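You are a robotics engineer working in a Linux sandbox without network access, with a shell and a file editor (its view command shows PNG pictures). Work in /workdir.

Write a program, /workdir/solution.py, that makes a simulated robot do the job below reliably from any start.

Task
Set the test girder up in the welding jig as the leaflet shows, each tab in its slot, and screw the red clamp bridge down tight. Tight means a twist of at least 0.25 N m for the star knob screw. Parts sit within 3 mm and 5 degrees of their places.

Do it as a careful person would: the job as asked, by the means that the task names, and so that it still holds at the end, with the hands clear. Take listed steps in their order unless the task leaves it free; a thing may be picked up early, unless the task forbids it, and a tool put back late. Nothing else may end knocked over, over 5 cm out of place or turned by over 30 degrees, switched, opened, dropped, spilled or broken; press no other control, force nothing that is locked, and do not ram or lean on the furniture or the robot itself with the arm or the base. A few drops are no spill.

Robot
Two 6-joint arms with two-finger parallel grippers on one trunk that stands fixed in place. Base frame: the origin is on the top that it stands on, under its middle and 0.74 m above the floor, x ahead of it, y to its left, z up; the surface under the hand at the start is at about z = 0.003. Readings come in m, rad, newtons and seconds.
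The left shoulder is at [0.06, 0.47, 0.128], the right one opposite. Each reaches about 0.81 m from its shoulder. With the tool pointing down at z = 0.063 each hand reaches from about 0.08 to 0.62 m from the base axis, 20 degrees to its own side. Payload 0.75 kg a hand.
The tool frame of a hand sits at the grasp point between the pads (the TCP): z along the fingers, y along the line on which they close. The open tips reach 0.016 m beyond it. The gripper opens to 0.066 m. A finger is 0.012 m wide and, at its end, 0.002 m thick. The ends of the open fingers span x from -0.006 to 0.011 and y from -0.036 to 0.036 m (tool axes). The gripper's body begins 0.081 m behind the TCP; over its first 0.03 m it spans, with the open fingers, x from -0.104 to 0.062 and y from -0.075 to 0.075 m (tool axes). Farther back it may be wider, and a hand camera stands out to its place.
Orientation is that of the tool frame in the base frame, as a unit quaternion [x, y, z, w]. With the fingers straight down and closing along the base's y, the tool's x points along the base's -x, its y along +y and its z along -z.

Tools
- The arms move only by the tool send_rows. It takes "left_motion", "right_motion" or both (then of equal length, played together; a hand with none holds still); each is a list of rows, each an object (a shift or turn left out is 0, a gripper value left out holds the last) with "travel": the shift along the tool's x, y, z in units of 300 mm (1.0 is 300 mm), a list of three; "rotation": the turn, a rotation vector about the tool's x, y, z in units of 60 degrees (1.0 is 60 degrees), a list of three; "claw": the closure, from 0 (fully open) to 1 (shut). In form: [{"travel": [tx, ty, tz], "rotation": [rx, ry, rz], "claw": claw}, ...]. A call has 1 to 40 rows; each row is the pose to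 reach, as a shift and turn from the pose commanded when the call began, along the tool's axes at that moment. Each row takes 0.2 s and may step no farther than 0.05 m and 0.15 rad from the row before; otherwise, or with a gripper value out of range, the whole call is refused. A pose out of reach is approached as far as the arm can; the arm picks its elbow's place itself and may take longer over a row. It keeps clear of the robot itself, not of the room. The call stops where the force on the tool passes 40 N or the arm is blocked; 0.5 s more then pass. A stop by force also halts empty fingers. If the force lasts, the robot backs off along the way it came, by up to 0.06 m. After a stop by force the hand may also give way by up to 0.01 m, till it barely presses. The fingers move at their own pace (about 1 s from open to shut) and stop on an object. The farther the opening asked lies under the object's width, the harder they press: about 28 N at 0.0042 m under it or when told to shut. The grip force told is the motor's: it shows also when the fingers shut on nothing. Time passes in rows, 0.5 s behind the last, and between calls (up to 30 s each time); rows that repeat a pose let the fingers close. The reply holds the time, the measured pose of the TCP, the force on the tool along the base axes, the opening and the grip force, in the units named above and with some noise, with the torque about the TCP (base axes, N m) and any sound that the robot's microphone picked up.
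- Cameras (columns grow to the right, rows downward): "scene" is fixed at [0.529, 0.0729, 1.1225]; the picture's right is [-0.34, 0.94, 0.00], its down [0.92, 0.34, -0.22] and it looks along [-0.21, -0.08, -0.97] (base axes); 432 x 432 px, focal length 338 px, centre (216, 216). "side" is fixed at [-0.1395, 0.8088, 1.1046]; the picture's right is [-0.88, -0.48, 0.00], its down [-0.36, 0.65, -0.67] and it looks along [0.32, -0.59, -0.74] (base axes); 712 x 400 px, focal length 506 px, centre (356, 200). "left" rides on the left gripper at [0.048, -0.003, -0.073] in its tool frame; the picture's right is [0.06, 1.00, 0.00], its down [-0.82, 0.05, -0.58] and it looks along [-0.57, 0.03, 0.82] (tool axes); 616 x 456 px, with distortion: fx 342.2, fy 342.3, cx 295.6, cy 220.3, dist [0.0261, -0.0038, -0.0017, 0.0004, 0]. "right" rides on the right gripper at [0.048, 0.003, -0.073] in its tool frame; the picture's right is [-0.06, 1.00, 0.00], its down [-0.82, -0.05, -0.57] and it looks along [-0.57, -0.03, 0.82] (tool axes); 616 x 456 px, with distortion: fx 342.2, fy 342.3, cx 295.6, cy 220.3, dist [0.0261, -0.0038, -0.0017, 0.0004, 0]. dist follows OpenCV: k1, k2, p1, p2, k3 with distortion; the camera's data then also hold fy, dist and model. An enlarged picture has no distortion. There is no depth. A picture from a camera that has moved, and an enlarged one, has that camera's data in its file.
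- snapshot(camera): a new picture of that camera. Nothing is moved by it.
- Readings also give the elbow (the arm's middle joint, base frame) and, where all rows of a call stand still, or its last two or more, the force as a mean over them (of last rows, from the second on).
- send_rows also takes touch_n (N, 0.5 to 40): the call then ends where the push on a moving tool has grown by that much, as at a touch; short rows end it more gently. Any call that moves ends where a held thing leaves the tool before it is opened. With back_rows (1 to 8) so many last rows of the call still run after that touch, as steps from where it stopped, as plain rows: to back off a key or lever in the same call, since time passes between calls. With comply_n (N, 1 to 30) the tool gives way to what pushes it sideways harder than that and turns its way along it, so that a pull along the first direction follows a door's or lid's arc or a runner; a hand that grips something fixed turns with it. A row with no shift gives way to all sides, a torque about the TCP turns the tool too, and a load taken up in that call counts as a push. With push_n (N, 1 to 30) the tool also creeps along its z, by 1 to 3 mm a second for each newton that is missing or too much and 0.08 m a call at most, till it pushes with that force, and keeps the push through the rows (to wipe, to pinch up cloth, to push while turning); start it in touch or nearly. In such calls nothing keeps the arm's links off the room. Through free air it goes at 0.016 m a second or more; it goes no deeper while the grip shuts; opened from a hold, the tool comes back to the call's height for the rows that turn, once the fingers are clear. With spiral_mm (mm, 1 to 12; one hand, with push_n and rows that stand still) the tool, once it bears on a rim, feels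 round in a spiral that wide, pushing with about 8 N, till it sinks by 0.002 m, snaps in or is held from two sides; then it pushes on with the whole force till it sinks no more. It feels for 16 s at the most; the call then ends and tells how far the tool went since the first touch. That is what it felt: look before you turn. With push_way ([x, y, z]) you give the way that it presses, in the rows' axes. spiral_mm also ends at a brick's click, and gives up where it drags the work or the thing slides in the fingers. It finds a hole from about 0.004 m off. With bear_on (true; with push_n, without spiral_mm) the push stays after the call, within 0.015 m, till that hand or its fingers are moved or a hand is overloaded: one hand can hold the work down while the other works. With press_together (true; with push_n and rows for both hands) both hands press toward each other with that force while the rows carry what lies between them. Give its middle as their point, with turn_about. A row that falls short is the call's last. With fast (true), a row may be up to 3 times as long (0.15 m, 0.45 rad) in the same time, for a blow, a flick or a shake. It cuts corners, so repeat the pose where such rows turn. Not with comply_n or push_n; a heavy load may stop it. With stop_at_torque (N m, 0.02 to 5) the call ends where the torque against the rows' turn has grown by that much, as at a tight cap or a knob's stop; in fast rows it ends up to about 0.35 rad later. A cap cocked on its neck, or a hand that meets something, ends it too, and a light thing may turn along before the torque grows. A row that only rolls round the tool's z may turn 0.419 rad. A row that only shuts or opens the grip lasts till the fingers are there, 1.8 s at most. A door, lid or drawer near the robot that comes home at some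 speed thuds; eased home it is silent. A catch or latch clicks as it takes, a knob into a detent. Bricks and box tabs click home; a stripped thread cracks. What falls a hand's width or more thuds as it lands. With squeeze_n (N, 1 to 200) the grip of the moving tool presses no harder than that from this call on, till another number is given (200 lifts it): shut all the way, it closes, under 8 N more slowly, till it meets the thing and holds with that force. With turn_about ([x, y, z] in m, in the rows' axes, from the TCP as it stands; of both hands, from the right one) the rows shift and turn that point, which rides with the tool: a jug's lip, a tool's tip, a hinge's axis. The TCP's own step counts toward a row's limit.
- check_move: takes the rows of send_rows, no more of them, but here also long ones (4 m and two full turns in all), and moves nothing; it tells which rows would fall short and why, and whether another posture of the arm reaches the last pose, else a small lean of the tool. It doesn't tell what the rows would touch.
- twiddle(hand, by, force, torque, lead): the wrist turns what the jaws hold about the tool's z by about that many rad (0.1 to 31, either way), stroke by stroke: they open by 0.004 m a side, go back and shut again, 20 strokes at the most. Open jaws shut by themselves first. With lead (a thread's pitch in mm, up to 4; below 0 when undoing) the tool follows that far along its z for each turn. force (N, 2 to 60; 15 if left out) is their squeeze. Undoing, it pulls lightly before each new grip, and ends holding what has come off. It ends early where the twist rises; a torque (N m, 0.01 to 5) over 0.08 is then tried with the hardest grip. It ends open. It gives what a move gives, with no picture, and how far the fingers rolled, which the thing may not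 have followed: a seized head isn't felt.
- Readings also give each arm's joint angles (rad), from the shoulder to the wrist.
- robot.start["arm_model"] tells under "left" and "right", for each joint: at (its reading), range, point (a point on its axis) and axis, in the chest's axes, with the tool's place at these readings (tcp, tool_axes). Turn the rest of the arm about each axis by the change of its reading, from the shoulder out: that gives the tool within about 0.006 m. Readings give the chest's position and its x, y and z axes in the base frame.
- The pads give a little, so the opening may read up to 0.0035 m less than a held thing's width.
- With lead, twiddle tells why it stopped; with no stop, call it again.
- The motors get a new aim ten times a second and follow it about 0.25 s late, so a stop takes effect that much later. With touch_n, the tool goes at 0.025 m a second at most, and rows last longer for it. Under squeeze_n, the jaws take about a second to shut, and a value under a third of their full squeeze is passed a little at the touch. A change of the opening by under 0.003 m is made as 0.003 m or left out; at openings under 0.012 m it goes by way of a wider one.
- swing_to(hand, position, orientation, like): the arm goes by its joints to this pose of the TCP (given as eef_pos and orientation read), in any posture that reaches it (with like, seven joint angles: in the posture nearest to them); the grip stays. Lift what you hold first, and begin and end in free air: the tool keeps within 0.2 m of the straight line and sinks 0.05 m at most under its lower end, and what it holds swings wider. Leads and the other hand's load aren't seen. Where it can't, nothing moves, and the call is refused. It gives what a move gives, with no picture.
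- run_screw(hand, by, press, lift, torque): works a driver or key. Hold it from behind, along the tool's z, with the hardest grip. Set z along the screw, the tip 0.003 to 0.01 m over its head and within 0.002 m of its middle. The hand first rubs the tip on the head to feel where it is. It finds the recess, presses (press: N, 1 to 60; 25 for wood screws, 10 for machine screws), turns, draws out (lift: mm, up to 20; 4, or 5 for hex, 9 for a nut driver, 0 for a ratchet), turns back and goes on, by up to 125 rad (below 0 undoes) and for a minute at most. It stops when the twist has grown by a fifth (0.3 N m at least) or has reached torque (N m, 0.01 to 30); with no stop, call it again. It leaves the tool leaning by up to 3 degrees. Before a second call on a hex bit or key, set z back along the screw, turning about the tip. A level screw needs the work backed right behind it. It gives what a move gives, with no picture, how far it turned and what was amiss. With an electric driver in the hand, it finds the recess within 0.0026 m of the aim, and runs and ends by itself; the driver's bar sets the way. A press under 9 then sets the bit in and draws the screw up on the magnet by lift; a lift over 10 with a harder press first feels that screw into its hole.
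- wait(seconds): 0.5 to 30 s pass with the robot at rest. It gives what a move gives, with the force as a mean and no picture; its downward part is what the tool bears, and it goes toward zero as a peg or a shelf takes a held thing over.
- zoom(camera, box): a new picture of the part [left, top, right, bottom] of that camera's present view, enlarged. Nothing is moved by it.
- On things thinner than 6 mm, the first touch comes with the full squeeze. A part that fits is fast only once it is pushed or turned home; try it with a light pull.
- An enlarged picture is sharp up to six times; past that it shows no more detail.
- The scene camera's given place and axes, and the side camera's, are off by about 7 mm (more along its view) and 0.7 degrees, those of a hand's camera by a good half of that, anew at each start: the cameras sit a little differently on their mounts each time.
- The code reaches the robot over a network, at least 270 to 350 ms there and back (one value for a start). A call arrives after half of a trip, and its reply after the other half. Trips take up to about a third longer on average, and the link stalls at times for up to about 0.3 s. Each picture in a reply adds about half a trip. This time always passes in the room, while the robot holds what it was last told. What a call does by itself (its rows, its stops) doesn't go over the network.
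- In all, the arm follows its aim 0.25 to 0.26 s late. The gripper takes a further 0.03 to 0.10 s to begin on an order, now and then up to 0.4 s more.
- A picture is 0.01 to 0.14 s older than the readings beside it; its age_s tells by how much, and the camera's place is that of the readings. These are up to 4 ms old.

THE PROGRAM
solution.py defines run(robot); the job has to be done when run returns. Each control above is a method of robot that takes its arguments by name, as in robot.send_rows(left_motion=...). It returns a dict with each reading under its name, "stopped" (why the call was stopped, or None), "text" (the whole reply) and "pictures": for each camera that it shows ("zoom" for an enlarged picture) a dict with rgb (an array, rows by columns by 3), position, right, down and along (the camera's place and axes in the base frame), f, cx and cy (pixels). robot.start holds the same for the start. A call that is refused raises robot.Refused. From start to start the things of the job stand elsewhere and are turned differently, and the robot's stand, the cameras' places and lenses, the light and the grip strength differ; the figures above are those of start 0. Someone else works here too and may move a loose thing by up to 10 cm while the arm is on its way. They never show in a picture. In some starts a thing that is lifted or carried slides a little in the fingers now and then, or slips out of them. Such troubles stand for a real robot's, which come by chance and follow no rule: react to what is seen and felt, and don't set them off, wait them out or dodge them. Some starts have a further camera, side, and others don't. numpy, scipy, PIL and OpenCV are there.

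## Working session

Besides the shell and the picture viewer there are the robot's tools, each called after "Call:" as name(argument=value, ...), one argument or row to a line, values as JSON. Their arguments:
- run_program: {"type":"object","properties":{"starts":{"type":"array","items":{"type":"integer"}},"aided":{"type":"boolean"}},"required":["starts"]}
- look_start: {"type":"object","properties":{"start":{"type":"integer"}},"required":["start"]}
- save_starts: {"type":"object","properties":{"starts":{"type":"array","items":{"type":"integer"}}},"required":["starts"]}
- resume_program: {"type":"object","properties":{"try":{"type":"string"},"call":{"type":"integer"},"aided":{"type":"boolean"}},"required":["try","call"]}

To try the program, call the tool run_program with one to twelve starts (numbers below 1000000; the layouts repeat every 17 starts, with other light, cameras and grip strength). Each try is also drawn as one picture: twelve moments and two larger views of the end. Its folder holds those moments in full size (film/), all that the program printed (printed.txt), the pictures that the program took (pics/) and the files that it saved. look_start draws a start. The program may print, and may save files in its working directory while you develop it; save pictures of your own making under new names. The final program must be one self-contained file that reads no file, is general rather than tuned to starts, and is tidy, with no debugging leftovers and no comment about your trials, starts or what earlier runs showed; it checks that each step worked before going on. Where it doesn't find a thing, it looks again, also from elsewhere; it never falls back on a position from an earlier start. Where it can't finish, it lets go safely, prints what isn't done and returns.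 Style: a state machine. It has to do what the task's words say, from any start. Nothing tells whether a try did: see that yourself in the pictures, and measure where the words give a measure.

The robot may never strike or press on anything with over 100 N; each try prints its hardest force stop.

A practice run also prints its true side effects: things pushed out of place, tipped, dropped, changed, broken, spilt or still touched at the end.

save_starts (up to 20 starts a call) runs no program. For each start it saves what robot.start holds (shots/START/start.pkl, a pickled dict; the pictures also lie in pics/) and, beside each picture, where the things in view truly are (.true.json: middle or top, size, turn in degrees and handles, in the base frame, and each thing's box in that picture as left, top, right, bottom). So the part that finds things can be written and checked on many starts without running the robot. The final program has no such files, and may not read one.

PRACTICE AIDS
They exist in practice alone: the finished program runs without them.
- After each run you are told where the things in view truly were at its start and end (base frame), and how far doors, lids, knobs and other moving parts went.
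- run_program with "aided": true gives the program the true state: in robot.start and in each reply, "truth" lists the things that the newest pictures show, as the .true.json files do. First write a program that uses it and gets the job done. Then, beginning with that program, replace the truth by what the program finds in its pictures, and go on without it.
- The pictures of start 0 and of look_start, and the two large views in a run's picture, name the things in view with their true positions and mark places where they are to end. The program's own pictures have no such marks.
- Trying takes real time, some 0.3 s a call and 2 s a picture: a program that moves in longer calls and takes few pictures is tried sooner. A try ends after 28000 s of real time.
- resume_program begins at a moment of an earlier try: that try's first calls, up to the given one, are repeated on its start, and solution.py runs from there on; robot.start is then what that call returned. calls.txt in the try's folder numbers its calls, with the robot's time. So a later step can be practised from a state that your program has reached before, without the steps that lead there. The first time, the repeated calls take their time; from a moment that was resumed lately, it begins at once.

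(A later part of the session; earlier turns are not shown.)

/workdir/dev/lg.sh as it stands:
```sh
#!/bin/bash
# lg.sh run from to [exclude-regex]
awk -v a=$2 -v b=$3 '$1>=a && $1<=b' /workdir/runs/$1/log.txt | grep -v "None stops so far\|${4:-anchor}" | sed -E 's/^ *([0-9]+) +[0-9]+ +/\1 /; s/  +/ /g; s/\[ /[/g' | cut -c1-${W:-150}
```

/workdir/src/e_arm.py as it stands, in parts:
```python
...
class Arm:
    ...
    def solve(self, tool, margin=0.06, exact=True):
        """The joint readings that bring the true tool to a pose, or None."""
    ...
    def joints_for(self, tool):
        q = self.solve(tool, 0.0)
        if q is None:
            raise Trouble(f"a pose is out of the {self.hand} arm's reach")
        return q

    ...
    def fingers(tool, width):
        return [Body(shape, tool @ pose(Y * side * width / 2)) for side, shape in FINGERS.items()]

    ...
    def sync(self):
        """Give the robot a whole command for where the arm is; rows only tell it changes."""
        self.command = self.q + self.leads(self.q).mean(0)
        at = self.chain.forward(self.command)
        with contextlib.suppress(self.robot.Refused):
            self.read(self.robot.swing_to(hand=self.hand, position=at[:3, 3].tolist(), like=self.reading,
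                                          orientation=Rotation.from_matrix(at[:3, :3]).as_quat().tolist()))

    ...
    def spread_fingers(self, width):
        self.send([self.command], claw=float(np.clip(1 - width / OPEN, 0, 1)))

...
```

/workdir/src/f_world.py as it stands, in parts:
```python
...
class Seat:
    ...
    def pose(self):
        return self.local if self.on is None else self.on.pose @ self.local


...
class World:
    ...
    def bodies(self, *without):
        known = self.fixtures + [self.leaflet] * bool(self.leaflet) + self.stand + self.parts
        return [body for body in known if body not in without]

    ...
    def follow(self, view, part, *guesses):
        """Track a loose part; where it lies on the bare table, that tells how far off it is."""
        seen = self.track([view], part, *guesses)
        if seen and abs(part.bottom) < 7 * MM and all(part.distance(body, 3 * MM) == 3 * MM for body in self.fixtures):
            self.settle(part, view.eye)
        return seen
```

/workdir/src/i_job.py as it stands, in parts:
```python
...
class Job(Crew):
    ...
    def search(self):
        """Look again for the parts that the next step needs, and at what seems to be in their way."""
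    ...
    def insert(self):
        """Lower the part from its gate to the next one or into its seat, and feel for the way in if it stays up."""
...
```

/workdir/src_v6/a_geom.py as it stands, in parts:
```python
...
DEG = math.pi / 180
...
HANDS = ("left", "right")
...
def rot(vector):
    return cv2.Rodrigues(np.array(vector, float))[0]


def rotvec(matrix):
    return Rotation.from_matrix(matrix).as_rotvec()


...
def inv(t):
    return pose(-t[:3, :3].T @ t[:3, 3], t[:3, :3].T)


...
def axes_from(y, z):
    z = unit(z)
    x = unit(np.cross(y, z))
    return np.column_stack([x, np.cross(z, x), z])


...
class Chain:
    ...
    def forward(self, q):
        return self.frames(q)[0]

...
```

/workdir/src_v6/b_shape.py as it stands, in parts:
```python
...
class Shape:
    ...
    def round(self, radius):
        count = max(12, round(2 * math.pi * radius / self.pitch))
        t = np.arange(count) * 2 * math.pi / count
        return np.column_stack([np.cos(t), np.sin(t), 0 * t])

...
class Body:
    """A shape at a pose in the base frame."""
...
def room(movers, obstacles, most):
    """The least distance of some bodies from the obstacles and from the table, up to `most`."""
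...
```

```bash
cd /workdir; for r in 015_start39 015_start41 017_start64 022_start71; do for n in $(grep "call.*left the tool" runs/$r/log.txt | awk '{print $1}'); do echo "--- $r"; grep "== grasp" runs/$r/log.txt | awk -v n=$n '$1<n' | tail -1 | cut -c1-120;  W=140 dev/lg.sh $r $((n-3)) $((n+7)) "anchor\|sync\|==\|TROUBLE\|wait" | head -12; done; done; grep -h -i "slip\|slid\|drop" runs/02[23]_start*/printed.txt | cut -c1-200 | sort | uniq -c | head
```

```text
--- 015_start39
  87   239 == grasp left stop disc [458.  40.  25.] -> jig [50. 75.  0.] lean 11/10 cost 0.3
96 follow left 1 miss [0.6 -0.6 -7. ] [0.1 0.3 0. ]° at [458. 40. 52.] w41.8 F [-0. 1. -8.]
97 follow left 1 miss [-0.6 0.6 -1.3] [0.1 0.3 0. ]° at [457. 41. 58.] w41.8 F [14. -12. -4.]
98 track left stop disc OK s0.54 a58 st0.6 [-0.2 0.1 1.6] [0.1 0.4 0. ]° at [455.7 42. 45.9]
98 HOLD [0.1 -0.1 -1.4] [0.1 0.4 0. ]°
99 call send_rows {} stopped in row 8 (left hand): the held thing left the tool; the commanded pose is now the measured one heard: thud | st
101 follow right 1 miss [2.1 1.8 -0.3] [0.5 0. 1. ]° at [247. -536. 136.] w60.5 F [1. -2. 3.]
102 claw right 66.0 -> 66.0 moved [-0. 0.3 0.3] [0.2 0. 0. ]°
103 find stop disc 1.0s 0.75[221. -371. 28.] t0
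103 track right stop disc OK s0.69 a32 st0.0 [0. -0. 0.] [-0. -0. 0.]° at [220.7 -370.7 27.8]
104 follow right 2 miss [2. 3.2 12.3] [1.3 -1.7 -0.3]° at [421. -141. 169.] w66.0 F [-9. -9. -3.]
105 track right brass stud OK s0.56 a58 st0.6 [-0.2 -0.9 0.7] [0.7 -0.2 0. ]° at [438.4 -227.4 80.3]
105 track right star knob screw FAIL s0.34 a29 st1.3 [0.7 -0.9 1.3] [1.4 0.7 2.3]° at [411.3 -137. 24.5]
--- 015_start41
 284   671 == grasp left bottom flange [221. 380.  22.] -> jig [0. 0. 0.] lean 0/0 cost 0.3
291 follow left 1 miss [3.2 -1.7 0.6] [0.1 -0.3 -0.1]° at [224. 376. 56.] w55.8 F [2. -2. -15.]
292 track left bottom flange OK s0.70 a150 st0.4 [-0.1 0.9 0.3] [-0.1 -0.1 0.1]° at [224.2 379. 43.4]
292 HOLD [-0.2 0.4 -0.5] [-0.1 -0.2 -0.1]°
293 follow right 1 miss [-2. -3. -11.] [2.3 -0. -0.2]° at [197. -739. 237.] w42.2 F [4. -8. 4.]
294 call send_rows {} stopped in row 7 (left hand): the held thing left the tool; the commanded pose is now the measured one stopped in row 
296 follow left 1 miss [4.4 1.2 1.2] [-0.6 -0.5 -0.8]° at [316. 303. 235.] w0.0 F [1. -2. -7.]
297 claw left 66.0 -> 66.0 moved [0.2 0.5 1.7] [0.1 -0.1 -0.1]°
298 find bottom flange 5.4s 0.78[255. 273. 34.] t16
299 follow left 1 miss [-2.1 0.7 -2.1] [-0.3 0.1 -0.1]° at [250. 306. 176.] w66.0 F [9. -5. 4.]
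300 track left top flange OK s0.88 a49 st0.2 [0.1 -0.2 0.2] [0.2 0.1 0.1]° at [310.9 379.7 23.3]
300 track left bottom flange OK s0.77 a148 st0.3 [-0.1 0.2 0.6] [0.4 -0.4 -0.2]° at [254.8 273.2 34.7]
301 follow left 1 miss [-0.1 0.6 -0.1] [0.2 -0.3 0.1]° at [239. 277. 90.] w66.0 F [7. -9. 0.]
--- 017_start64
 128   373 == grasp right stop disc [ 270. -490.   27.] -> jig [   0. -125.    0.] lean 0/0 cost 0.3
136 claw right 0.0 -> 41.6 moved [-0.7 -0. -1.3] [0. 0.3 -0. ]°
137 follow right 1 miss [-2.5 0.1 -1.1] [0.2 0.2 0.1]° at [270. -490. 57.] w41.6 F [0. -0. -11.]
138 track r stop disc True g0 m83/79/77/76 s0.73 a80 st0.7 [0.3 -0.1 0.3] [-0.2 0. 0. ]° at [266.8 -489.7 47.7] 
138 HOLD [-0.2 0.1 -0.4] [0.3 0.1 -0. ]°
139 call send_rows {} stopped in row 5 (right hand): the held thing left the tool; the commanded pose is now the measured one stopped in row
141 claw right 66.0 -> 66.1 moved [0. -0.2 0. ] [0.1 0.1 0.1]°
142 find stop disc 0.9s 0.81[597. -290. 26.] t0
142 track r stop disc True g0 m27 s0.75 a31 st0.0 [0.4 0.2 -0.2] [0. -0.1 0. ]° at [597.2 -289.8 26.2] 
143 follow right 1 miss [4.7 -3.5 2.9] [-0.5 -2.2 -1.3]° at [136. -320. 229.] w66.1 F [2. 1. -8.]
144 track r stop disc True g0 m35 s0.81 a33 st0.2 [-0.1 -0.1 0.2] [-0.1 0.5 -0. ]° at [128.9 -145.5 27.2] 
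144 track r star knob screw True g0 m25 s0.56 a38 st1.4 [-0.1 0.9 -2.2] [0.6 -2.5 1.5]° at [175.9 -322. 18.6] 
144 track r star knob screw True g0 m6 s0.47 a19 st1.6 [-0.2 -1.1 -1.1] [0.2 -2.8 -2.1]° at [210.4 -177.7 19.2] 
--- 017_start64
 221   593 == grasp right stop disc [ 140. -254.   27.] -> jig [-50.  75.   0.] lean 20/19 cost 0.8
229 advance right 3 short -0.6 miss [0.1 -0.1 -0.7] [-0.3 0.2 -0.2]° w60.8 F [2. 1. 6.]
230 claw right 0.0 -> 41.6 moved [-0.3 0.7 0.1] [0.3 -0. 0.2]°
231 call send_rows {} stopped in row 5 (right hand): the held thing left the tool; the commanded pose is now the measured one stopped in row
233 follow right 1 miss [-1.9 1.3 -0.9] [0.2 0.1 -0.2]° at [169. -212. 154.] w0.0 F [-4. -8. -4.]
234 claw right 66.0 -> 66.1 moved [0.3 0.1 0.2] [-0.1 -0.1 0.3]°
235 track r star knob screw True g0 m34 s0.61 a44 st0.1 [0.1 0. 0.2] [-0. 0.1 -0.2]° at [210.2 -177.2 18. ] 
235 find stop disc 0.9s 0.88[129. -145. 27.] t0
235 track r stop disc True g0 m48 s0.79 a48 st0.0 [0. 0. -0.] [0. -0. 0.]° at [129.3 -145.3 27.3] ERR [0. -0.5 0.3] tilt 0/0
236 follow right 1 miss [-2.5 -0.7 4.4] [0.6 -0.2 0.4]° at [196. -289. 246.] w66.1 F [0. 2. -6.]
237 find stop disc 1.6s 0.80[136. -253. 25.] t1
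238 follow right 1 miss [-2. -2.2 -1.1] [-0.4 0.1 -0.4]° at [167. -279. 167.] w66.1 F [1. 0. 6.]
--- 017_start64
 428  1095 == grasp left bottom flange [228. 373.  20.] -> jig [0. 0. 0.] lean 0/0 cost 0.3
438 follow left 1 miss [-1.3 -0.1 1.4] [0. 0.3 -0.1]° at [227. 367. 58.] w55.6 F [-0. -0. -14.]
439 track l bottom flange True g0 m163/158/156/154 s0.74 a152 st1.2 [-0. -0.3 0.3] [-0. -0.8 0.2]° at [226.1 372.9 42.5] ERR [0.6 0.4 -2.5] 
439 HOLD [-0.5 -0.7 -0.3] [-0.6 -0.1 -0.2]°
440 follow right 1 miss [-2.6 -3.4 -10.5] [1.7 -0.2 0.1]° at [207. -751. 242.] w41.9 F [5. -9. 4.]
441 call send_rows {} stopped in row 15 (left hand): the held thing left the tool; the commanded pose is now the measured one stopped in row
443 follow left 1 miss [-1.3 -3.1 -7.3] [0.6 -0.6 -0.3]° at [287. 108. 229.] w0.0 F [-0. 0. -6.]
444 claw left 66.0 -> 66.1 moved [0.4 0.4 1.9] [-0.1 -0.1 0.2]°
445 find bottom flange 5.2s 0.98[282. 77. 40.] t4
446 follow left 1 miss [-0.4 -1.1 1.7] [0.1 0.2 -0.1]° at [274. 116. 190.] w66.1 F [7. -12. 4.]
447 track l bottom flange True g0 m181/177 s0.87 a149 st0.2 [0. -0. 0.2] [0. -0. -0.]° at [282.2 76.6 40.3] ERR [-0.3 -0.1 -0.7] tilt 5/4
448 follow left 1 miss [0.2 2. -5.3] [0.8 0.5 -0. ]° at [283. 70. 93.] w66.1 F [-5. 8. -0.]
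--- 022_start71
  86   443 == grasp right stop disc [ 467. -443.   27.] -> jig [ 50. -75.   0.] lean 0/0 cost 0.2
93 advance right 3 short -0.6 miss [-0.6 -1.3 -0.6] [0.1 0.1 0.2]° w61.0 F [2. 1. 5.]
94 claw right 0.0 -> 41.7 moved [0.1 -0.2 -0.4] [-0.1 -0. -0.3]°
95 call send_rows {} stopped in row 5 (right hand): the held thing left the tool; the commanded pose is now the measured one stopped in row 
98 follow right 2 miss [0.3 2.1 1.8] [0.5 0. -0. ]° at [323. -168. 168.] w0.0 F [-1. -1. -7.]
99 claw right 66.0 -> 66.1 moved [-1.1 1.3 1.1] [0.1 -0.1 -0.1]°
100 track r brass stud None g0 m-inf s0.00 a0 st0.0 at [444.7 -205.5 80.3] 
100 track r stop disc True g0 m41 s0.82 a39 st0.3 [-0.3 0.1 0.4] [0. -0. -0.]° at [430.2 -62.5 27.4] 
100 find stop disc 1.0s 0.83[344. -147. 27.] t0
100 track r stop disc True g0 m48 s0.76 a50 st0.0 [-0. 0. 0.] [0.1 0. 0. ]° at [343.5 -146.7 27.4] 
101 follow right 1 miss [-0.3 -1.7 -0.9] [-0.4 -0.1 -0.3]° at [191. -132. 222.] w66.1 F [4. 11. 4.]
102 find stop disc 1.0s 0.83[161. -86. 26.] t0
102 track r stop disc True g0 m36 s0.74 a38 st0.0 [0. 0. -0.] [0.1 -0. 0. ]° at [160.6 -86.1 26.3] 
```

```bash
cd /workdir; cat > dev/exp4.py <<'E'
import sys,re; sys.path.insert(0,'/workdir/dev')
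from tracer import *
def run(robot):
    L,R=arms=[Arm(robot,h) for h in HANDS]; P=np.array([.3,0,.28])
    for a in arms: a.sync(); a.follow([a.rest])
    def tool(side,down,roll,back=0): 
        z=np.array([0,-side*math.cos(down*DEG),-math.sin(down*DEG)])
        return pose(P,axes_from(X,z)@rot(Z*roll*DEG))@pose(-Z*back)
    for down,wl,wr in ((40,.006,.02),(25,.043,.06)):
        R.follow([R.rest]); L.spread_fingers(wl); R.spread_fingers(wr)
        t=min((tool(1,down,r,.012) for r in (0,180)),key=lambda t:abs(L.joints_for(t)[5])); L.follow([L.joints_for(t)])
        for roll in (0,90,180,270):
            q=R.solve(tool(-1,down,roll,.12))
            if q is None: print('noik',down,roll); continue
            R.follow([q]); back=inv(R.chain.forward(R.command)); tools=[tool(-1,down,roll,b) for b in np.arange(.07,-.009,-.002)]
            rows=[{"travel":((back@s)[:3,3]/0.3).tolist(),"rotation":(rotvec((back@s)[:3,:3])/(60*DEG)).tolist()} for s in tools]
            txt=robot.check_move(right_motion=rows)['text']; g=re.search(r'\(row (\d+): ([^;]*); short by ([\d.]+)',txt)
            d=[round(1000*room(R.fingers(s,wr),L.bodies(),.1)) for s in tools]; pd=[round(1000*room([Body(PALM,s)],L.bodies(),.1)) for s in tools]
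            print(down,roll,g and (g[2],g[3],d[int(g[1])-2:int(g[1])],pd[int(g[1])-1]),'end',d[-1],pd[-1])
    R.follow([R.rest])
E
cp dev/exp4.py solution.py
```

```text
(no output)
```

Call:
run_program(
  starts=[3],
  aided=true,
)

```text
start 3: the program crashed; ended at 0 s after 0 calls; force stops 0; side effects: none; picture: runs/025_start3/film.png
truly, at the start (base frame, m): dark bottom flange middle [0.226, 0.385, 0.023], turned -90.0 degrees; bright top flange middle [0.316, 0.385, 0.023], turned -90.0 degrees; long web plate middle [0.385, 0.385, 0.04], turned -90.0 degrees; narrow stiffener middle [0.452, 0.497, 0.037], turned -90.0 degrees; narrow stiffener middle [0.452, 0.452, 0.037], turned -90.0 degrees; narrow stiffener middle [0.452, 0.407, 0.037], turned -90.0 degrees; narrow stiffener middle [0.452, 0.362, 0.037], turned -90.0 degrees; girder end plate middle [0.452, 0.317, 0.037], turned -90.0 degrees; girder end plate middle [0.452, 0.272, 0.037], turned -90.0 degrees; yellow stop disc middle [0.035, -0.136, 0.017], turned -95.0 degrees; yellow stop disc middle [0.44, -0.055, 0.017], turned -67.0 degrees; yellow stop disc middle [0.352, -0.138, 0.017], turned -109.0 degrees; yellow stop disc middle [0.417, 0.135, 0.017], turned 50.0 degrees; yellow stop disc middle [0.17, -0.075, 0.017], turned 42.0 degrees; yellow stop disc middle [0.471, -0.437, 0.017], turned 117.0 degrees; brass earth stud middle [0.452, -0.199, 0.058], turned -90.0 degrees
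truly, at the end (base frame, m): dark bottom flange middle [0.226, 0.385, 0.023], turned -90.0 degrees; bright top flange middle [0.316, 0.385, 0.023], turned -90.0 degrees; long web plate middle [0.385, 0.385, 0.04], turned -90.0 degrees; narrow stiffener middle [0.452, 0.497, 0.037], turned -90.0 degrees; narrow stiffener middle [0.452, 0.452, 0.037], turned -90.0 degrees; narrow stiffener middle [0.452, 0.407, 0.037], turned -90.0 degrees; narrow stiffener middle [0.452, 0.362, 0.037], turned -90.0 degrees; girder end plate middle [0.452, 0.317, 0.037], turned -90.0 degrees; girder end plate middle [0.452, 0.272, 0.037], turned -90.0 degrees; yellow stop disc middle [0.035, -0.136, 0.017], turned -95.0 degrees; yellow stop disc middle [0.44, -0.055, 0.017], turned -67.0 degrees; yellow stop disc middle [0.352, -0.138, 0.017], turned -109.0 degrees; yellow stop disc middle [0.417, 0.135, 0.017], turned 50.0 degrees; yellow stop disc middle [0.17, -0.075, 0.017], turned 42.0 degrees; yellow stop disc middle [0.471, -0.437, 0.017], turned 117.0 degrees; brass earth stud middle [0.452, -0.199, 0.058], turned -90.0 degrees
Traceback (most recent call last):
  File "solution.py", line 5, in run
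    for a in arms: a.sync(); a.follow([a.rest])
                   ~~~~~~^^
  File "/workdir/dev/tracer.py", line 50, in <lambda>
    old=getattr(cls,name); setattr(cls,name,lambda s,*a,**k:f(old,s,*a,**k))
                                                            ~^^^^^^^^^^^^^^
  File "/workdir/dev/tracer.py", line 136, in _
    t=s.tool(); n=BOT.n; old(s); log('   sync',s.hand,'OK' if BOT.n>n else 'REFUSED',step(gap(t,s.tool())))
                  ^^^^^
AttributeError: 'NoneType' object has no attribute 'n'
```

```bash
cd /workdir; sed -i 's/^from tracer import \*/sys.path.insert(0,"\/workdir\/src"); from i_job import */' dev/exp4.py; cp dev/exp4.py solution.py
```

```text
(no output)
```

Call:
run_program(
  starts=[3],
  aided=true,
)

```text
start 3: the program ran to its end; ended at 81 s after 29 calls; force stops 0; side effects: none; picture: runs/026_start3/film.png
truly, at the start (base frame, m): dark bottom flange middle [0.226, 0.385, 0.023], turned -90.0 degrees; bright top flange middle [0.316, 0.385, 0.023], turned -90.0 degrees; long web plate middle [0.385, 0.385, 0.04], turned -90.0 degrees; narrow stiffener middle [0.452, 0.497, 0.037], turned -90.0 degrees; narrow stiffener middle [0.452, 0.452, 0.037], turned -90.0 degrees; narrow stiffener middle [0.452, 0.407, 0.037], turned -90.0 degrees; narrow stiffener middle [0.452, 0.362, 0.037], turned -90.0 degrees; girder end plate middle [0.452, 0.317, 0.037], turned -90.0 degrees; girder end plate middle [0.452, 0.272, 0.037], turned -90.0 degrees; yellow stop disc middle [0.035, -0.136, 0.017], turned -95.0 degrees; yellow stop disc middle [0.44, -0.055, 0.017], turned -67.0 degrees; yellow stop disc middle [0.352, -0.138, 0.017], turned -109.0 degrees; yellow stop disc middle [0.417, 0.135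, 0.017], turned 50.0 degrees; yellow stop disc middle [0.17, -0.075, 0.017], turned 42.0 degrees; yellow stop disc middle [0.471, -0.437, 0.017], turned 117.0 degrees; brass earth stud middle [0.452, -0.199, 0.058], turned -90.0 degrees
truly, at the end (base frame, m): dark bottom flange middle [0.226, 0.385, 0.023], turned -90.0 degrees; bright top flange middle [0.316, 0.385, 0.023], turned -90.0 degrees; long web plate middle [0.385, 0.385, 0.04], turned -90.0 degrees; narrow stiffener middle [0.452, 0.497, 0.037], turned -90.0 degrees; narrow stiffener middle [0.452, 0.452, 0.037], turned -90.0 degrees; narrow stiffener middle [0.452, 0.407, 0.037], turned -90.0 degrees; narrow stiffener middle [0.452, 0.362, 0.037], turned -90.0 degrees; girder end plate middle [0.452, 0.317, 0.037], turned -90.0 degrees; girder end plate middle [0.452, 0.272, 0.037], turned -90.0 degrees; yellow stop disc middle [0.035, -0.136, 0.017], turned -95.0 degrees; yellow stop disc middle [0.44, -0.055, 0.017], turned -67.0 degrees; yellow stop disc middle [0.352, -0.138, 0.017], turned -109.0 degrees; yellow stop disc middle [0.417, 0.135, 0.017], turned 50.0 degrees; yellow stop disc middle [0.17, -0.075, 0.017], turned 42.0 degrees; yellow stop disc middle [0.471, -0.437, 0.017], turned 117.0 degrees; brass earth stud middle [0.452, -0.199, 0.058], turned -90.0 degrees
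40 0 None end -4 34
40 90 None end -5 27
40 180 None end -2 2
40 270 None end -5 27
25 0 None end -4 60
25 90 None end 10 54
25 180 None end -1 53
25 270 None end 12 55
```

```bash
cd /workdir; sed -n 1,112p src/a_geom.py; sed -n 128,172p src/a_geom.py
```

```text
"""Sets the test girder up in the welding jig, in the leaflet's order, and screws the clamp bridge down.

Things are found and measured by fitting edge models to pictures. The jig serves as the reference from which each
arm learns where its camera and fingers truly are. The state machine is the class Job, at the end of this file.
"""
import contextlib
import functools
import itertools
import math

import cv2
import numpy as np
from scipy.sparse.csgraph import dijkstra
from scipy.spatial import ConvexHull
from scipy.spatial.transform import Rotation

MM = 1e-3
DEG = math.pi / 180
X, Y, Z = np.eye(3)
HANDS = ("left", "right")


class Trouble(Exception):
    """A step did not work; the message says what was noticed."""


# ---------------------------------------------------------------- poses

def rot(vector):
    return cv2.Rodrigues(np.array(vector, float))[0]


def rotvec(matrix):
    return Rotation.from_matrix(matrix).as_rotvec()


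def pose(place=(0, 0, 0), turn=None):
    out = np.eye(4)
    out[:3, 3] = place
    if turn is not None:
        out[:3, :3] = turn
    return out


def yawed(place, yaw):
    return pose(place, rot(Z * yaw))


def inv(t):
    return pose(-t[:3, :3].T @ t[:3, 3], t[:3, :3].T)


def apply(t, points):
    return np.asarray(points) @ t[:3, :3].T + t[:3, 3]


def shifted(t, shift):
    return pose(t[:3, 3] + shift, t[:3, :3])


def nudged(t, step, pivot=None):
    """The pose turned by step[3:] about the pivot (its origin by default) and shifted by step[:3]."""
    pivot = t[:3, 3] if pivot is None else pivot
    turn = rot(step[3:])
    return pose(pivot + step[:3] + turn @ (t[:3, 3] - pivot), turn @ t[:3, :3])


def gap(a, b):
    """The step that nudges pose a to pose b."""
    return np.r_[b[:3, 3] - a[:3, 3], rotvec(b[:3, :3] @ a[:3, :3].T)]


def blend(a, b, share):
    return nudged(a, gap(a, b) * share)


def norm(v):
    return float(np.linalg.norm(v))


def unit(v):
    return np.asarray(v, float) / max(norm(v), 1e-12)


def units(v):
    return v / np.maximum(np.linalg.norm(v, axis=-1, keepdims=True), 1e-12)


def angle(a, b):
    return math.atan2(norm(np.cross(a, b)), float(np.dot(a, b)))


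def turn_between(a, b):
    axis = np.cross(a, b)
    if norm(axis) < 1e-9 and np.dot(a, b) < 0:
        axis = np.cross(a, X if abs(unit(a)[0]) < 0.9 else Y)
    return rot(unit(axis) * angle(a, b))


def axes_from(y, z):
    z = unit(z)
    x = unit(np.cross(y, z))
    return np.column_stack([x, np.cross(z, x), z])


def wrap(a):
    return (a + math.pi) % (2 * math.pi) - math.pi


# ---------------------------------------------------------------- arm kinematics

class Chain:
    def joints(self, reading):
        return np.array(reading)[self.live] * self.mirror

    def frames(self, q):
        """The tool's pose, and a point and the axis of each joint."""
        waist = rot(Z * q[0])
        elbow = self.shoulder + waist @ rot(Y * (q[1] + self.crook)) @ Z * self.upper
        fore = waist @ rot(Y * (q[1] + q[2]))
        wrist = elbow + fore[:, 2] * self.fore
        rolled = fore @ rot(Z * q[3])
        tool = rolled @ rot(Y * q[4]) @ rot(Z * q[5])
        points = np.array([self.shoulder, self.shoulder, elbow, wrist, wrist, wrist])
        axes = np.array([Z, waist[:, 1], waist[:, 1], fore[:, 2], rolled[:, 1], tool[:, 2]])
        return pose(wrist + tool[:, 2] * self.hand, tool), points, axes

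    def forward(self, q):
        return self.frames(q)[0]

    def jacobian(self, q):
        tool, points, axes = self.frames(q)
        return np.vstack([np.cross(axes, tool[:3, 3] - points).T, axes.T])

    def inverse(self, tool, near=None):
        """The joints for a tool pose, elbow up and wrist as in `near`; None where it is out of reach."""
        arm = tool[:3, 3] - tool[:3, 2] * self.hand - self.shoulder
        out, reach = math.hypot(arm[0], arm[1]), norm(arm)
        bend = (reach ** 2 - self.upper ** 2 - self.fore ** 2) / (2 * self.upper * self.fore)
        if abs(bend) >= 1:
            return None
        bend = math.acos(bend)
        lean = math.atan2(out, arm[2]) - math.atan2(self.fore * math.sin(bend), self.upper + self.fore * math.cos(bend))
        waist = math.atan2(arm[1], arm[0])
        w = (rot(Z * waist) @ rot(Y * (lean + bend))).T @ tool[:3, :3]
        pitch = math.atan2(math.hypot(w[0, 2], w[1, 2]), w[2, 2])
        roll, spin = math.atan2(w[1, 2], w[0, 2]), math.atan2(w[2, 1], -w[2, 0])
        arm_joints = [waist, lean - self.crook, bend + self.crook]
        plain = np.array(arm_joints + [roll, pitch, spin])
        flipped = np.array(arm_joints + [wrap(roll + math.pi), -pitch, wrap(spin + math.pi)])
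        if near is None or norm(plain - near) <= norm(flipped - near):
            return plain
        return flipped


def read_pose(reply, hand):
    return pose(reply[hand + "_eef_pos"], Rotation.from_quat(reply[hand + "_orientation"]).as_matrix())
```

```bash
cd /workdir; ls; wc -l src/*.py; ls runs | tail -12; cat dev/sol.sh
```

```text
dev
pics
runs
shots
solution.py
src
src_v1
src_v2
src_v3
src_v4
src_v5
src_v6
start0
   172 src/a_geom.py
   205 src/b_shape.py
   294 src/c_models.py
   478 src/d_vision.py
   348 src/e_arm.py
   337 src/f_world.py
   329 src/g_plan.py
   207 src/h_crew.py
   441 src/i_job.py
  2811 total
021_start58
022_start68
022_start69
022_start70
022_start71
023_start85
023_start86
023_start89
023_start93
024_start3
025_start3
026_start3
#!/bin/bash
# sol.sh [ck-file|-] [stop-expr] [state]
ck=None; [ -n "$1" ] && [ "$1" != "-" ] && ck="'/workdir/runs/$1'"
st=None; [ -n "$3" ] && st="'$3'"
cat > /workdir/solution.py <<F
import sys; sys.path.insert(0,'/workdir/dev'); import tracer
def run(robot): tracer.go(robot, ck=$ck, stop=lambda job,name: ${2:-job.setbacks>6}, state=$st)
F
```

```bash
cd /workdir; cat src/a_geom.py src/b_shape.py
```

```text
"""Sets the test girder up in the welding jig, in the leaflet's order, and screws the clamp bridge down.

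Things are found and measured by fitting edge models to pictures. The jig serves as the reference from which each
arm learns where its camera and fingers truly are. The state machine is the class Job, at the end of this file.
"""
import contextlib
import functools
import itertools
import math

import cv2
import numpy as np
from scipy.sparse.csgraph import dijkstra
from scipy.spatial import ConvexHull
from scipy.spatial.transform import Rotation

MM = 1e-3
DEG = math.pi / 180
X, Y, Z = np.eye(3)
HANDS = ("left", "right")


class Trouble(Exception):
    """A step did not work; the message says what was noticed."""


# ---------------------------------------------------------------- poses

def rot(vector):
    return cv2.Rodrigues(np.array(vector, float))[0]


def rotvec(matrix):
    return Rotation.from_matrix(matrix).as_rotvec()


def pose(place=(0, 0, 0), turn=None):
    out = np.eye(4)
    out[:3, 3] = place
    if turn is not None:
        out[:3, :3] = turn
    return out


def yawed(place, yaw):
    return pose(place, rot(Z * yaw))


def inv(t):
    return pose(-t[:3, :3].T @ t[:3, 3], t[:3, :3].T)


def apply(t, points):
    return np.asarray(points) @ t[:3, :3].T + t[:3, 3]


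def shifted(t, shift):
    return pose(t[:3, 3] + shift, t[:3, :3])


def nudged(t, step, pivot=None):
    """The pose turned by step[3:] about the pivot (its origin by default) and shifted by step[:3]."""
    pivot = t[:3, 3] if pivot is None else pivot
    turn = rot(step[3:])
    return pose(pivot + step[:3] + turn @ (t[:3, 3] - pivot), turn @ t[:3, :3])


def gap(a, b):
    """The step that nudges pose a to pose b."""
    return np.r_[b[:3, 3] - a[:3, 3], rotvec(b[:3, :3] @ a[:3, :3].T)]


def blend(a, b, share):
    return nudged(a, gap(a, b) * share)


def norm(v):
    return float(np.linalg.norm(v))


def unit(v):
    return np.asarray(v, float) / max(norm(v), 1e-12)


def units(v):
    return v / np.maximum(np.linalg.norm(v, axis=-1, keepdims=True), 1e-12)


def angle(a, b):
    return math.atan2(norm(np.cross(a, b)), float(np.dot(a, b)))


def turn_between(a, b):
    axis = np.cross(a, b)
    if norm(axis) < 1e-9 and np.dot(a, b) < 0:
        axis = np.cross(a, X if abs(unit(a)[0]) < 0.9 else Y)
    return rot(unit(axis) * angle(a, b))


def axes_from(y, z):
    z = unit(z)
    x = unit(np.cross(y, z))
    return np.column_stack([x, np.cross(z, x), z])


def wrap(a):
    return (a + math.pi) % (2 * math.pi) - math.pi


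# ---------------------------------------------------------------- arm kinematics

class Chain:
    """The six joints of one arm: waist, shoulder, elbow, forearm roll, wrist pitch, wrist roll."""

    def __init__(self, model, chest):
        live = [i for i, axis in enumerate(model["axis"]) if any(axis)]
        points = np.array(model["point"])[live] + chest
        self.live = live
        self.range = np.array(model["range"])[live]
        self.mirror = np.where([1, 0, 0, 1, 0, 1], np.sign(model["axis"][0][2]), 1.0)
        self.shoulder = points[1]
        upper = points[2] - points[1]
        self.upper = norm(upper)
        self.crook = angle(upper, Z) * np.sign(upper @ np.cross(model["axis"][1], Z)) - model["at"][1]
        self.fore = norm(points[4] - points[2])
        self.hand = norm(np.array(model["tcp"]) + chest - points[4])

    def joints(self, reading):
        return np.array(reading)[self.live] * self.mirror

    def frames(self, q):
        """The tool's pose, and a point and the axis of each joint."""
        waist = rot(Z * q[0])
        elbow = self.shoulder + waist @ rot(Y * (q[1] + self.crook)) @ Z * self.upper
        fore = waist @ rot(Y * (q[1] + q[2]))
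        wrist = elbow + fore[:, 2] * self.fore
        rolled = fore @ rot(Z * q[3])
        tool = rolled @ rot(Y * q[4]) @ rot(Z * q[5])
        points = np.array([self.shoulder, self.shoulder, elbow, wrist, wrist, wrist])
        axes = np.array([Z, waist[:, 1], waist[:, 1], fore[:, 2], rolled[:, 1], tool[:, 2]])
        return pose(wrist + tool[:, 2] * self.hand, tool), points, axes

    def forward(self, q):
        return self.frames(q)[0]

    def jacobian(self, q):
        tool, points, axes = self.frames(q)
        return np.vstack([np.cross(axes, tool[:3, 3] - points).T, axes.T])

    def inverse(self, tool, near=None):
        """The joints for a tool pose, elbow up and wrist as in `near`; None where it is out of reach."""
        arm = tool[:3, 3] - tool[:3, 2] * self.hand - self.shoulder
        out, reach = math.hypot(arm[0], arm[1]), norm(arm)
        bend = (reach ** 2 - self.upper ** 2 - self.fore ** 2) / (2 * self.upper * self.fore)
        if abs(bend) >= 1:
            return None
        bend = math.acos(bend)
        lean = math.atan2(out, arm[2]) - math.atan2(self.fore * math.sin(bend), self.upper + self.fore * math.cos(bend))
        waist = math.atan2(arm[1], arm[0])
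        w = (rot(Z * waist) @ rot(Y * (lean + bend))).T @ tool[:3, :3]
        pitch = math.atan2(math.hypot(w[0, 2], w[1, 2]), w[2, 2])
        roll, spin = math.atan2(w[1, 2], w[0, 2]), math.atan2(w[2, 1], -w[2, 0])
        arm_joints = [waist, lean - self.crook, bend + self.crook]
        plain = np.array(arm_joints + [roll, pitch, spin])
        flipped = np.array(arm_joints + [wrap(roll + math.pi), -pitch, wrap(spin + math.pi)])
        if near is None or norm(plain - near) <= norm(flipped - near):
            return plain
        return flipped


def read_pose(reply, hand):
    return pose(reply[hand + "_eef_pos"], Rotation.from_quat(reply[hand + "_orientation"]).as_matrix())
from a_geom import *  # dev

# ---------------------------------------------------------------- shapes

PLAIN, YELLOW, GREEN, RED, BLACK, WOOD = range(6)


class Shape:
    """Convex solids, which hide and collide, and sampled edges, which are matched to pictures.

    Sizes are given in millimetres and kept in metres.
    """

    def __init__(self, paint=PLAIN, pitch=2.5):
        self.paint, self.pitch = paint, pitch
        self.solids, self.corners, self.samples, self.flanks, self.filling = [], [], [], [], []

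    def solid(self, corners, paint=None):
        corners = np.array(corners, float) * MM
        if paint is None:
            self.filling += [corners.mean(0) + (corner - corners.mean(0)) * k for corner in corners for k in (0.4, 0.7)]
        planes = np.unique(ConvexHull(corners).equations.round(7), axis=0)
        self.solids.append(planes)
        self.corners.append(corners)

    def add(self, points, tangent, face_a, face_b, inward, paint, weight):
        paint = self.paint if paint is None else paint
        parts = np.broadcast_arrays(np.array(points) * MM, tangent, face_a, face_b, inward)
        self.samples.append(np.hstack([*parts, np.tile([paint, weight, self.pitch * MM], (len(points), 1))]))

    def edge(self, a, b, face_a, face_b, inward=None, paint=None, weight=1.0):
        a, b = np.array(a, float), np.array(b, float)
        count = max(1, round(norm(b - a) / self.pitch))
        share = (np.arange(count) + 0.5) / count
        inward = -unit(np.add(face_a, face_b)) if inward is None else inward
        self.add(a + share[:, None] * (b - a), unit(b - a), face_a, face_b, inward, paint, weight)

    def block(self, corners, paint=None, weight=1.0):
        """A convex solid with all its edges."""
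        self.solid(corners)
        hull = ConvexHull(corners)
        for i, k in itertools.product(range(len(hull.simplices) if weight else 0), range(3)):
            j = hull.neighbors[i, k]
            a, b = hull.equations[[i, j], :3]
            if i < j and a @ b < 0.999:
                self.edge(*hull.points[np.delete(hull.simplices[i], k)], a, b, None, paint, weight)

    def box(self, xs, ys, zs, paint=None, weight=1.0):
        self.block(list(itertools.product(xs, ys, zs)), paint, weight)

    def fuse(self):
        """Leave out the edges along which two of the solids meet."""
        samples = np.vstack(self.samples)
        touched = sum((samples[:, :3] @ s[:, :3].T + s[:, 3]).max(1) < 0.05 * MM for s in self.solids)
        self.samples = [samples[touched < 2]]
        return self

    def slot(self, x, y, z, width, length, face=Z):
        ring = np.array([(x + i * width / 2, y + j * length / 2, z) for i, j in ((-1, -1), (1, -1), (1, 1), (-1, 1))])
        for a, b in zip(ring, np.roll(ring, -1, axis=0)):
            self.edge(a, b, face, face, unit(np.cross(Z, b - a)), PLAIN)

    def round(self, radius):
        count = max(12, round(2 * math.pi * radius / self.pitch))
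        t = np.arange(count) * 2 * math.pi / count
        return np.column_stack([np.cos(t), np.sin(t), 0 * t])

    def mark(self, centre, radius, paint=PLAIN, inside=True, face=Z, weight=1.0):
        """A circle on a flat face, with the paint inside or outside it."""
        out = self.round(radius)
        self.add(centre + out * radius, np.cross(Z, out), face, face, -out if inside else out, paint, weight)

    def lathe(self, profile, at=(0, 0), paint=None, weight=1.0):
        """A convex turned piece from (radius, z) pairs that run upward."""
        base = np.array([at[0], at[1], 0.0])
        t = np.arange(12) * math.pi / 6
        self.solid([base + (r * math.cos(a), r * math.sin(a), z) for r, z in profile for a in t], paint)
        if not weight:
            return
        slopes = [(0, -1)] + [unit((b[1] - a[1], a[0] - b[0])) for a, b in zip(profile, profile[1:])] + [(0, 1)]
        for (radius, z), below, above in zip(profile, slopes, slopes[1:]):
            out = self.round(radius)
            a, b = out * below[0] + Z * below[1], out * above[0] + Z * above[1]
            self.add(base + out * radius + Z * z, np.cross(Z, out), a, b, -units(a + b), paint, weight)
        for (r0, z0), (r1, z1) in zip(profile, profile[1:]):
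            if r0 == r1:
                look = (self.paint if paint is None else paint, weight, self.pitch * MM)
                self.flanks.append((base * MM, r0 * MM, z0 * MM, z1 * MM, *look))

    def done(self, grain=5):
        """Finish the shape; `cloud` covers its solids with points about a grain apart."""
        cloud = []
        for corners in self.corners:
            for a, b, c in corners[ConvexHull(corners).simplices]:
                n = int(max(norm(b - a), norm(c - b), norm(a - c)) / (grain * MM)) + 1
                i, j = np.tril_indices(n + 1)
                cloud.append(a + np.outer(i - j, b - a) / n + np.outer(j, c - a) / n)
        cloud = np.vstack(cloud)
        thinned = cloud[np.unique(np.rint(cloud / (grain * MM)), axis=0, return_index=True)[1]]
        self.cloud = np.vstack([thinned] + self.corners)
        self.samples = np.vstack(self.samples) if self.samples else np.zeros((0, 18))
        self.planes = np.vstack(self.solids)
        self.starts = np.cumsum([0] + [len(s) for s in self.solids[:-1]])
        self.hull = np.vstack(self.corners)
        self.middle = (self.hull.min(0) + self.hull.max(0)) / 2
        self.half = np.ptp(self.hull, axis=0) / 2
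        self.radius = np.linalg.norm(self.hull - self.middle, axis=1).max()
        return self

    def outline(self, eye):
        """Edge samples facing an eye given in the shape's frame: point, tangent, inward, paint, weight, pitch."""
        s = self.samples
        ray = units(eye - s[:, :3])
        a, b = (ray * s[:, 6:9]).sum(1), (ray * s[:, 9:12]).sum(1)
        marking = (s[:, 6:9] * s[:, 9:12]).sum(1) > 0.999
        crease = (a > 0) & (b > 0) & ~marking
        keep = np.where(marking, a > 0.2, np.where(crease, np.minimum(a, b) > 0.15, np.maximum(a, b) > 0))
        rows = [np.column_stack([s[:, :6], s[:, 12:15], np.where(crease, PLAIN, s[:, 15]),
                                 s[:, 16] * np.where(crease, 0.05 if self.paint == BLACK else 0.6, 1.0), s[:, 17]])[keep]]
        for base, radius, low, high, paint, weight, pitch in self.flanks:
            toward = (eye - base) * (1, 1, 0)
            if norm(toward) < radius * 1.2:
                continue
            count = max(2, round((high - low) / pitch))
            levels = low + (np.arange(count) + 0.5) / count * (high - low)
            for side in (-1, 1):
                out = rot(Z * side * math.acos(radius / norm(toward))) @ unit(toward)
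                rows.append(np.column_stack([base + out * radius + levels[:, None] * Z,
                                             np.tile(np.r_[Z, -out, paint, weight, pitch], (count, 1))]))
        return np.vstack(rows)

    def hides(self, eye, points, grown=-0.25 * MM):
        """Which of the points lie behind a solid, seen from the eye (both in the shape's frame)."""
        start = self.planes[:, :3] @ eye + self.planes[:, 3] - grown
        slope = (points - eye) @ self.planes[:, :3].T
        t = -start / np.where(np.abs(slope) < 1e-12, 1e-12, slope)
        enter = np.maximum.reduceat(np.where(slope < 0, t, -np.inf), self.starts, axis=1)
        leave = np.minimum.reduceat(np.where(slope >= 0, t, np.inf), self.starts, axis=1)
        return (np.maximum(enter, 0) < np.minimum(leave, 1)).any(1)

    def distance(self, points, most):
        """About how far the nearest of the points is from a solid, up to `most`; below zero inside."""
        points = points[(np.abs(points - self.middle) < self.half + most).all(1)]
        if not len(points):
            return most
        beyond = points @ self.planes[:, :3].T + self.planes[:, 3]
        return min(most, float(np.maximum.reduceat(beyond, self.starts, axis=1).min()))


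class Body:
    """A shape at a pose in the base frame."""

    def __init__(self, shape, at, name=""):
        self.shape, self.pose, self.name = shape, at, name

    @property
    def place(self):
        return self.pose[:3, 3]

    @property
    def middle(self):
        return apply(self.pose, self.shape.middle)

    def hides(self, eye, points, grown=-0.25 * MM):
        rays = units(points - eye)
        away = self.middle - eye
        near = np.linalg.norm(np.cross(rays, away), axis=1) < self.shape.radius + abs(grown)
        out = np.zeros(len(points), bool)
        if near.any():
            back = inv(self.pose)
            out[near] = self.shape.hides(apply(back, eye), apply(back, points[near]), grown)
        return out

    @property
    def bottom(self):
        return float((self.shape.hull @ self.pose[2, :3]).min() + self.pose[2, 3])

    @property
    def toes(self):
        """Its lowest corners, in its own frame."""
        return self.shape.hull[apply(self.pose, self.shape.hull)[:, 2] < self.bottom + 0.5 * MM]

    def distance(self, other, most):
        """About how far the two bodies are apart, up to `most`."""
        if norm(self.middle - other.middle) > self.shape.radius + other.shape.radius + most:
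            return most
        across = inv(self.pose) @ other.pose
        if (np.abs(apply(across, other.shape.middle) - self.shape.middle)
                > self.shape.half + np.abs(across[:3, :3]) @ other.shape.half + most).any():
            return most
        small, large = sorted((self, other), key=lambda body: body.shape.radius)
        across = inv(large.pose) @ small.pose
        most = large.shape.distance(apply(across, small.shape.cloud), most)
        return small.shape.distance(apply(inv(across), large.shape.cloud), most)


def room(movers, obstacles, most):
    """The least distance of some bodies from the obstacles and from the table, up to `most`."""
    places = np.array([body.middle for body in obstacles]).reshape(-1, 3)
    sizes = np.array([body.shape.radius for body in obstacles])
    for mover in movers:
        most = min(most, mover.bottom)
        for i in np.flatnonzero(np.linalg.norm(places - mover.middle, axis=1) < sizes + mover.shape.radius + most):
            most = mover.distance(obstacles[i], most)
    return most
```

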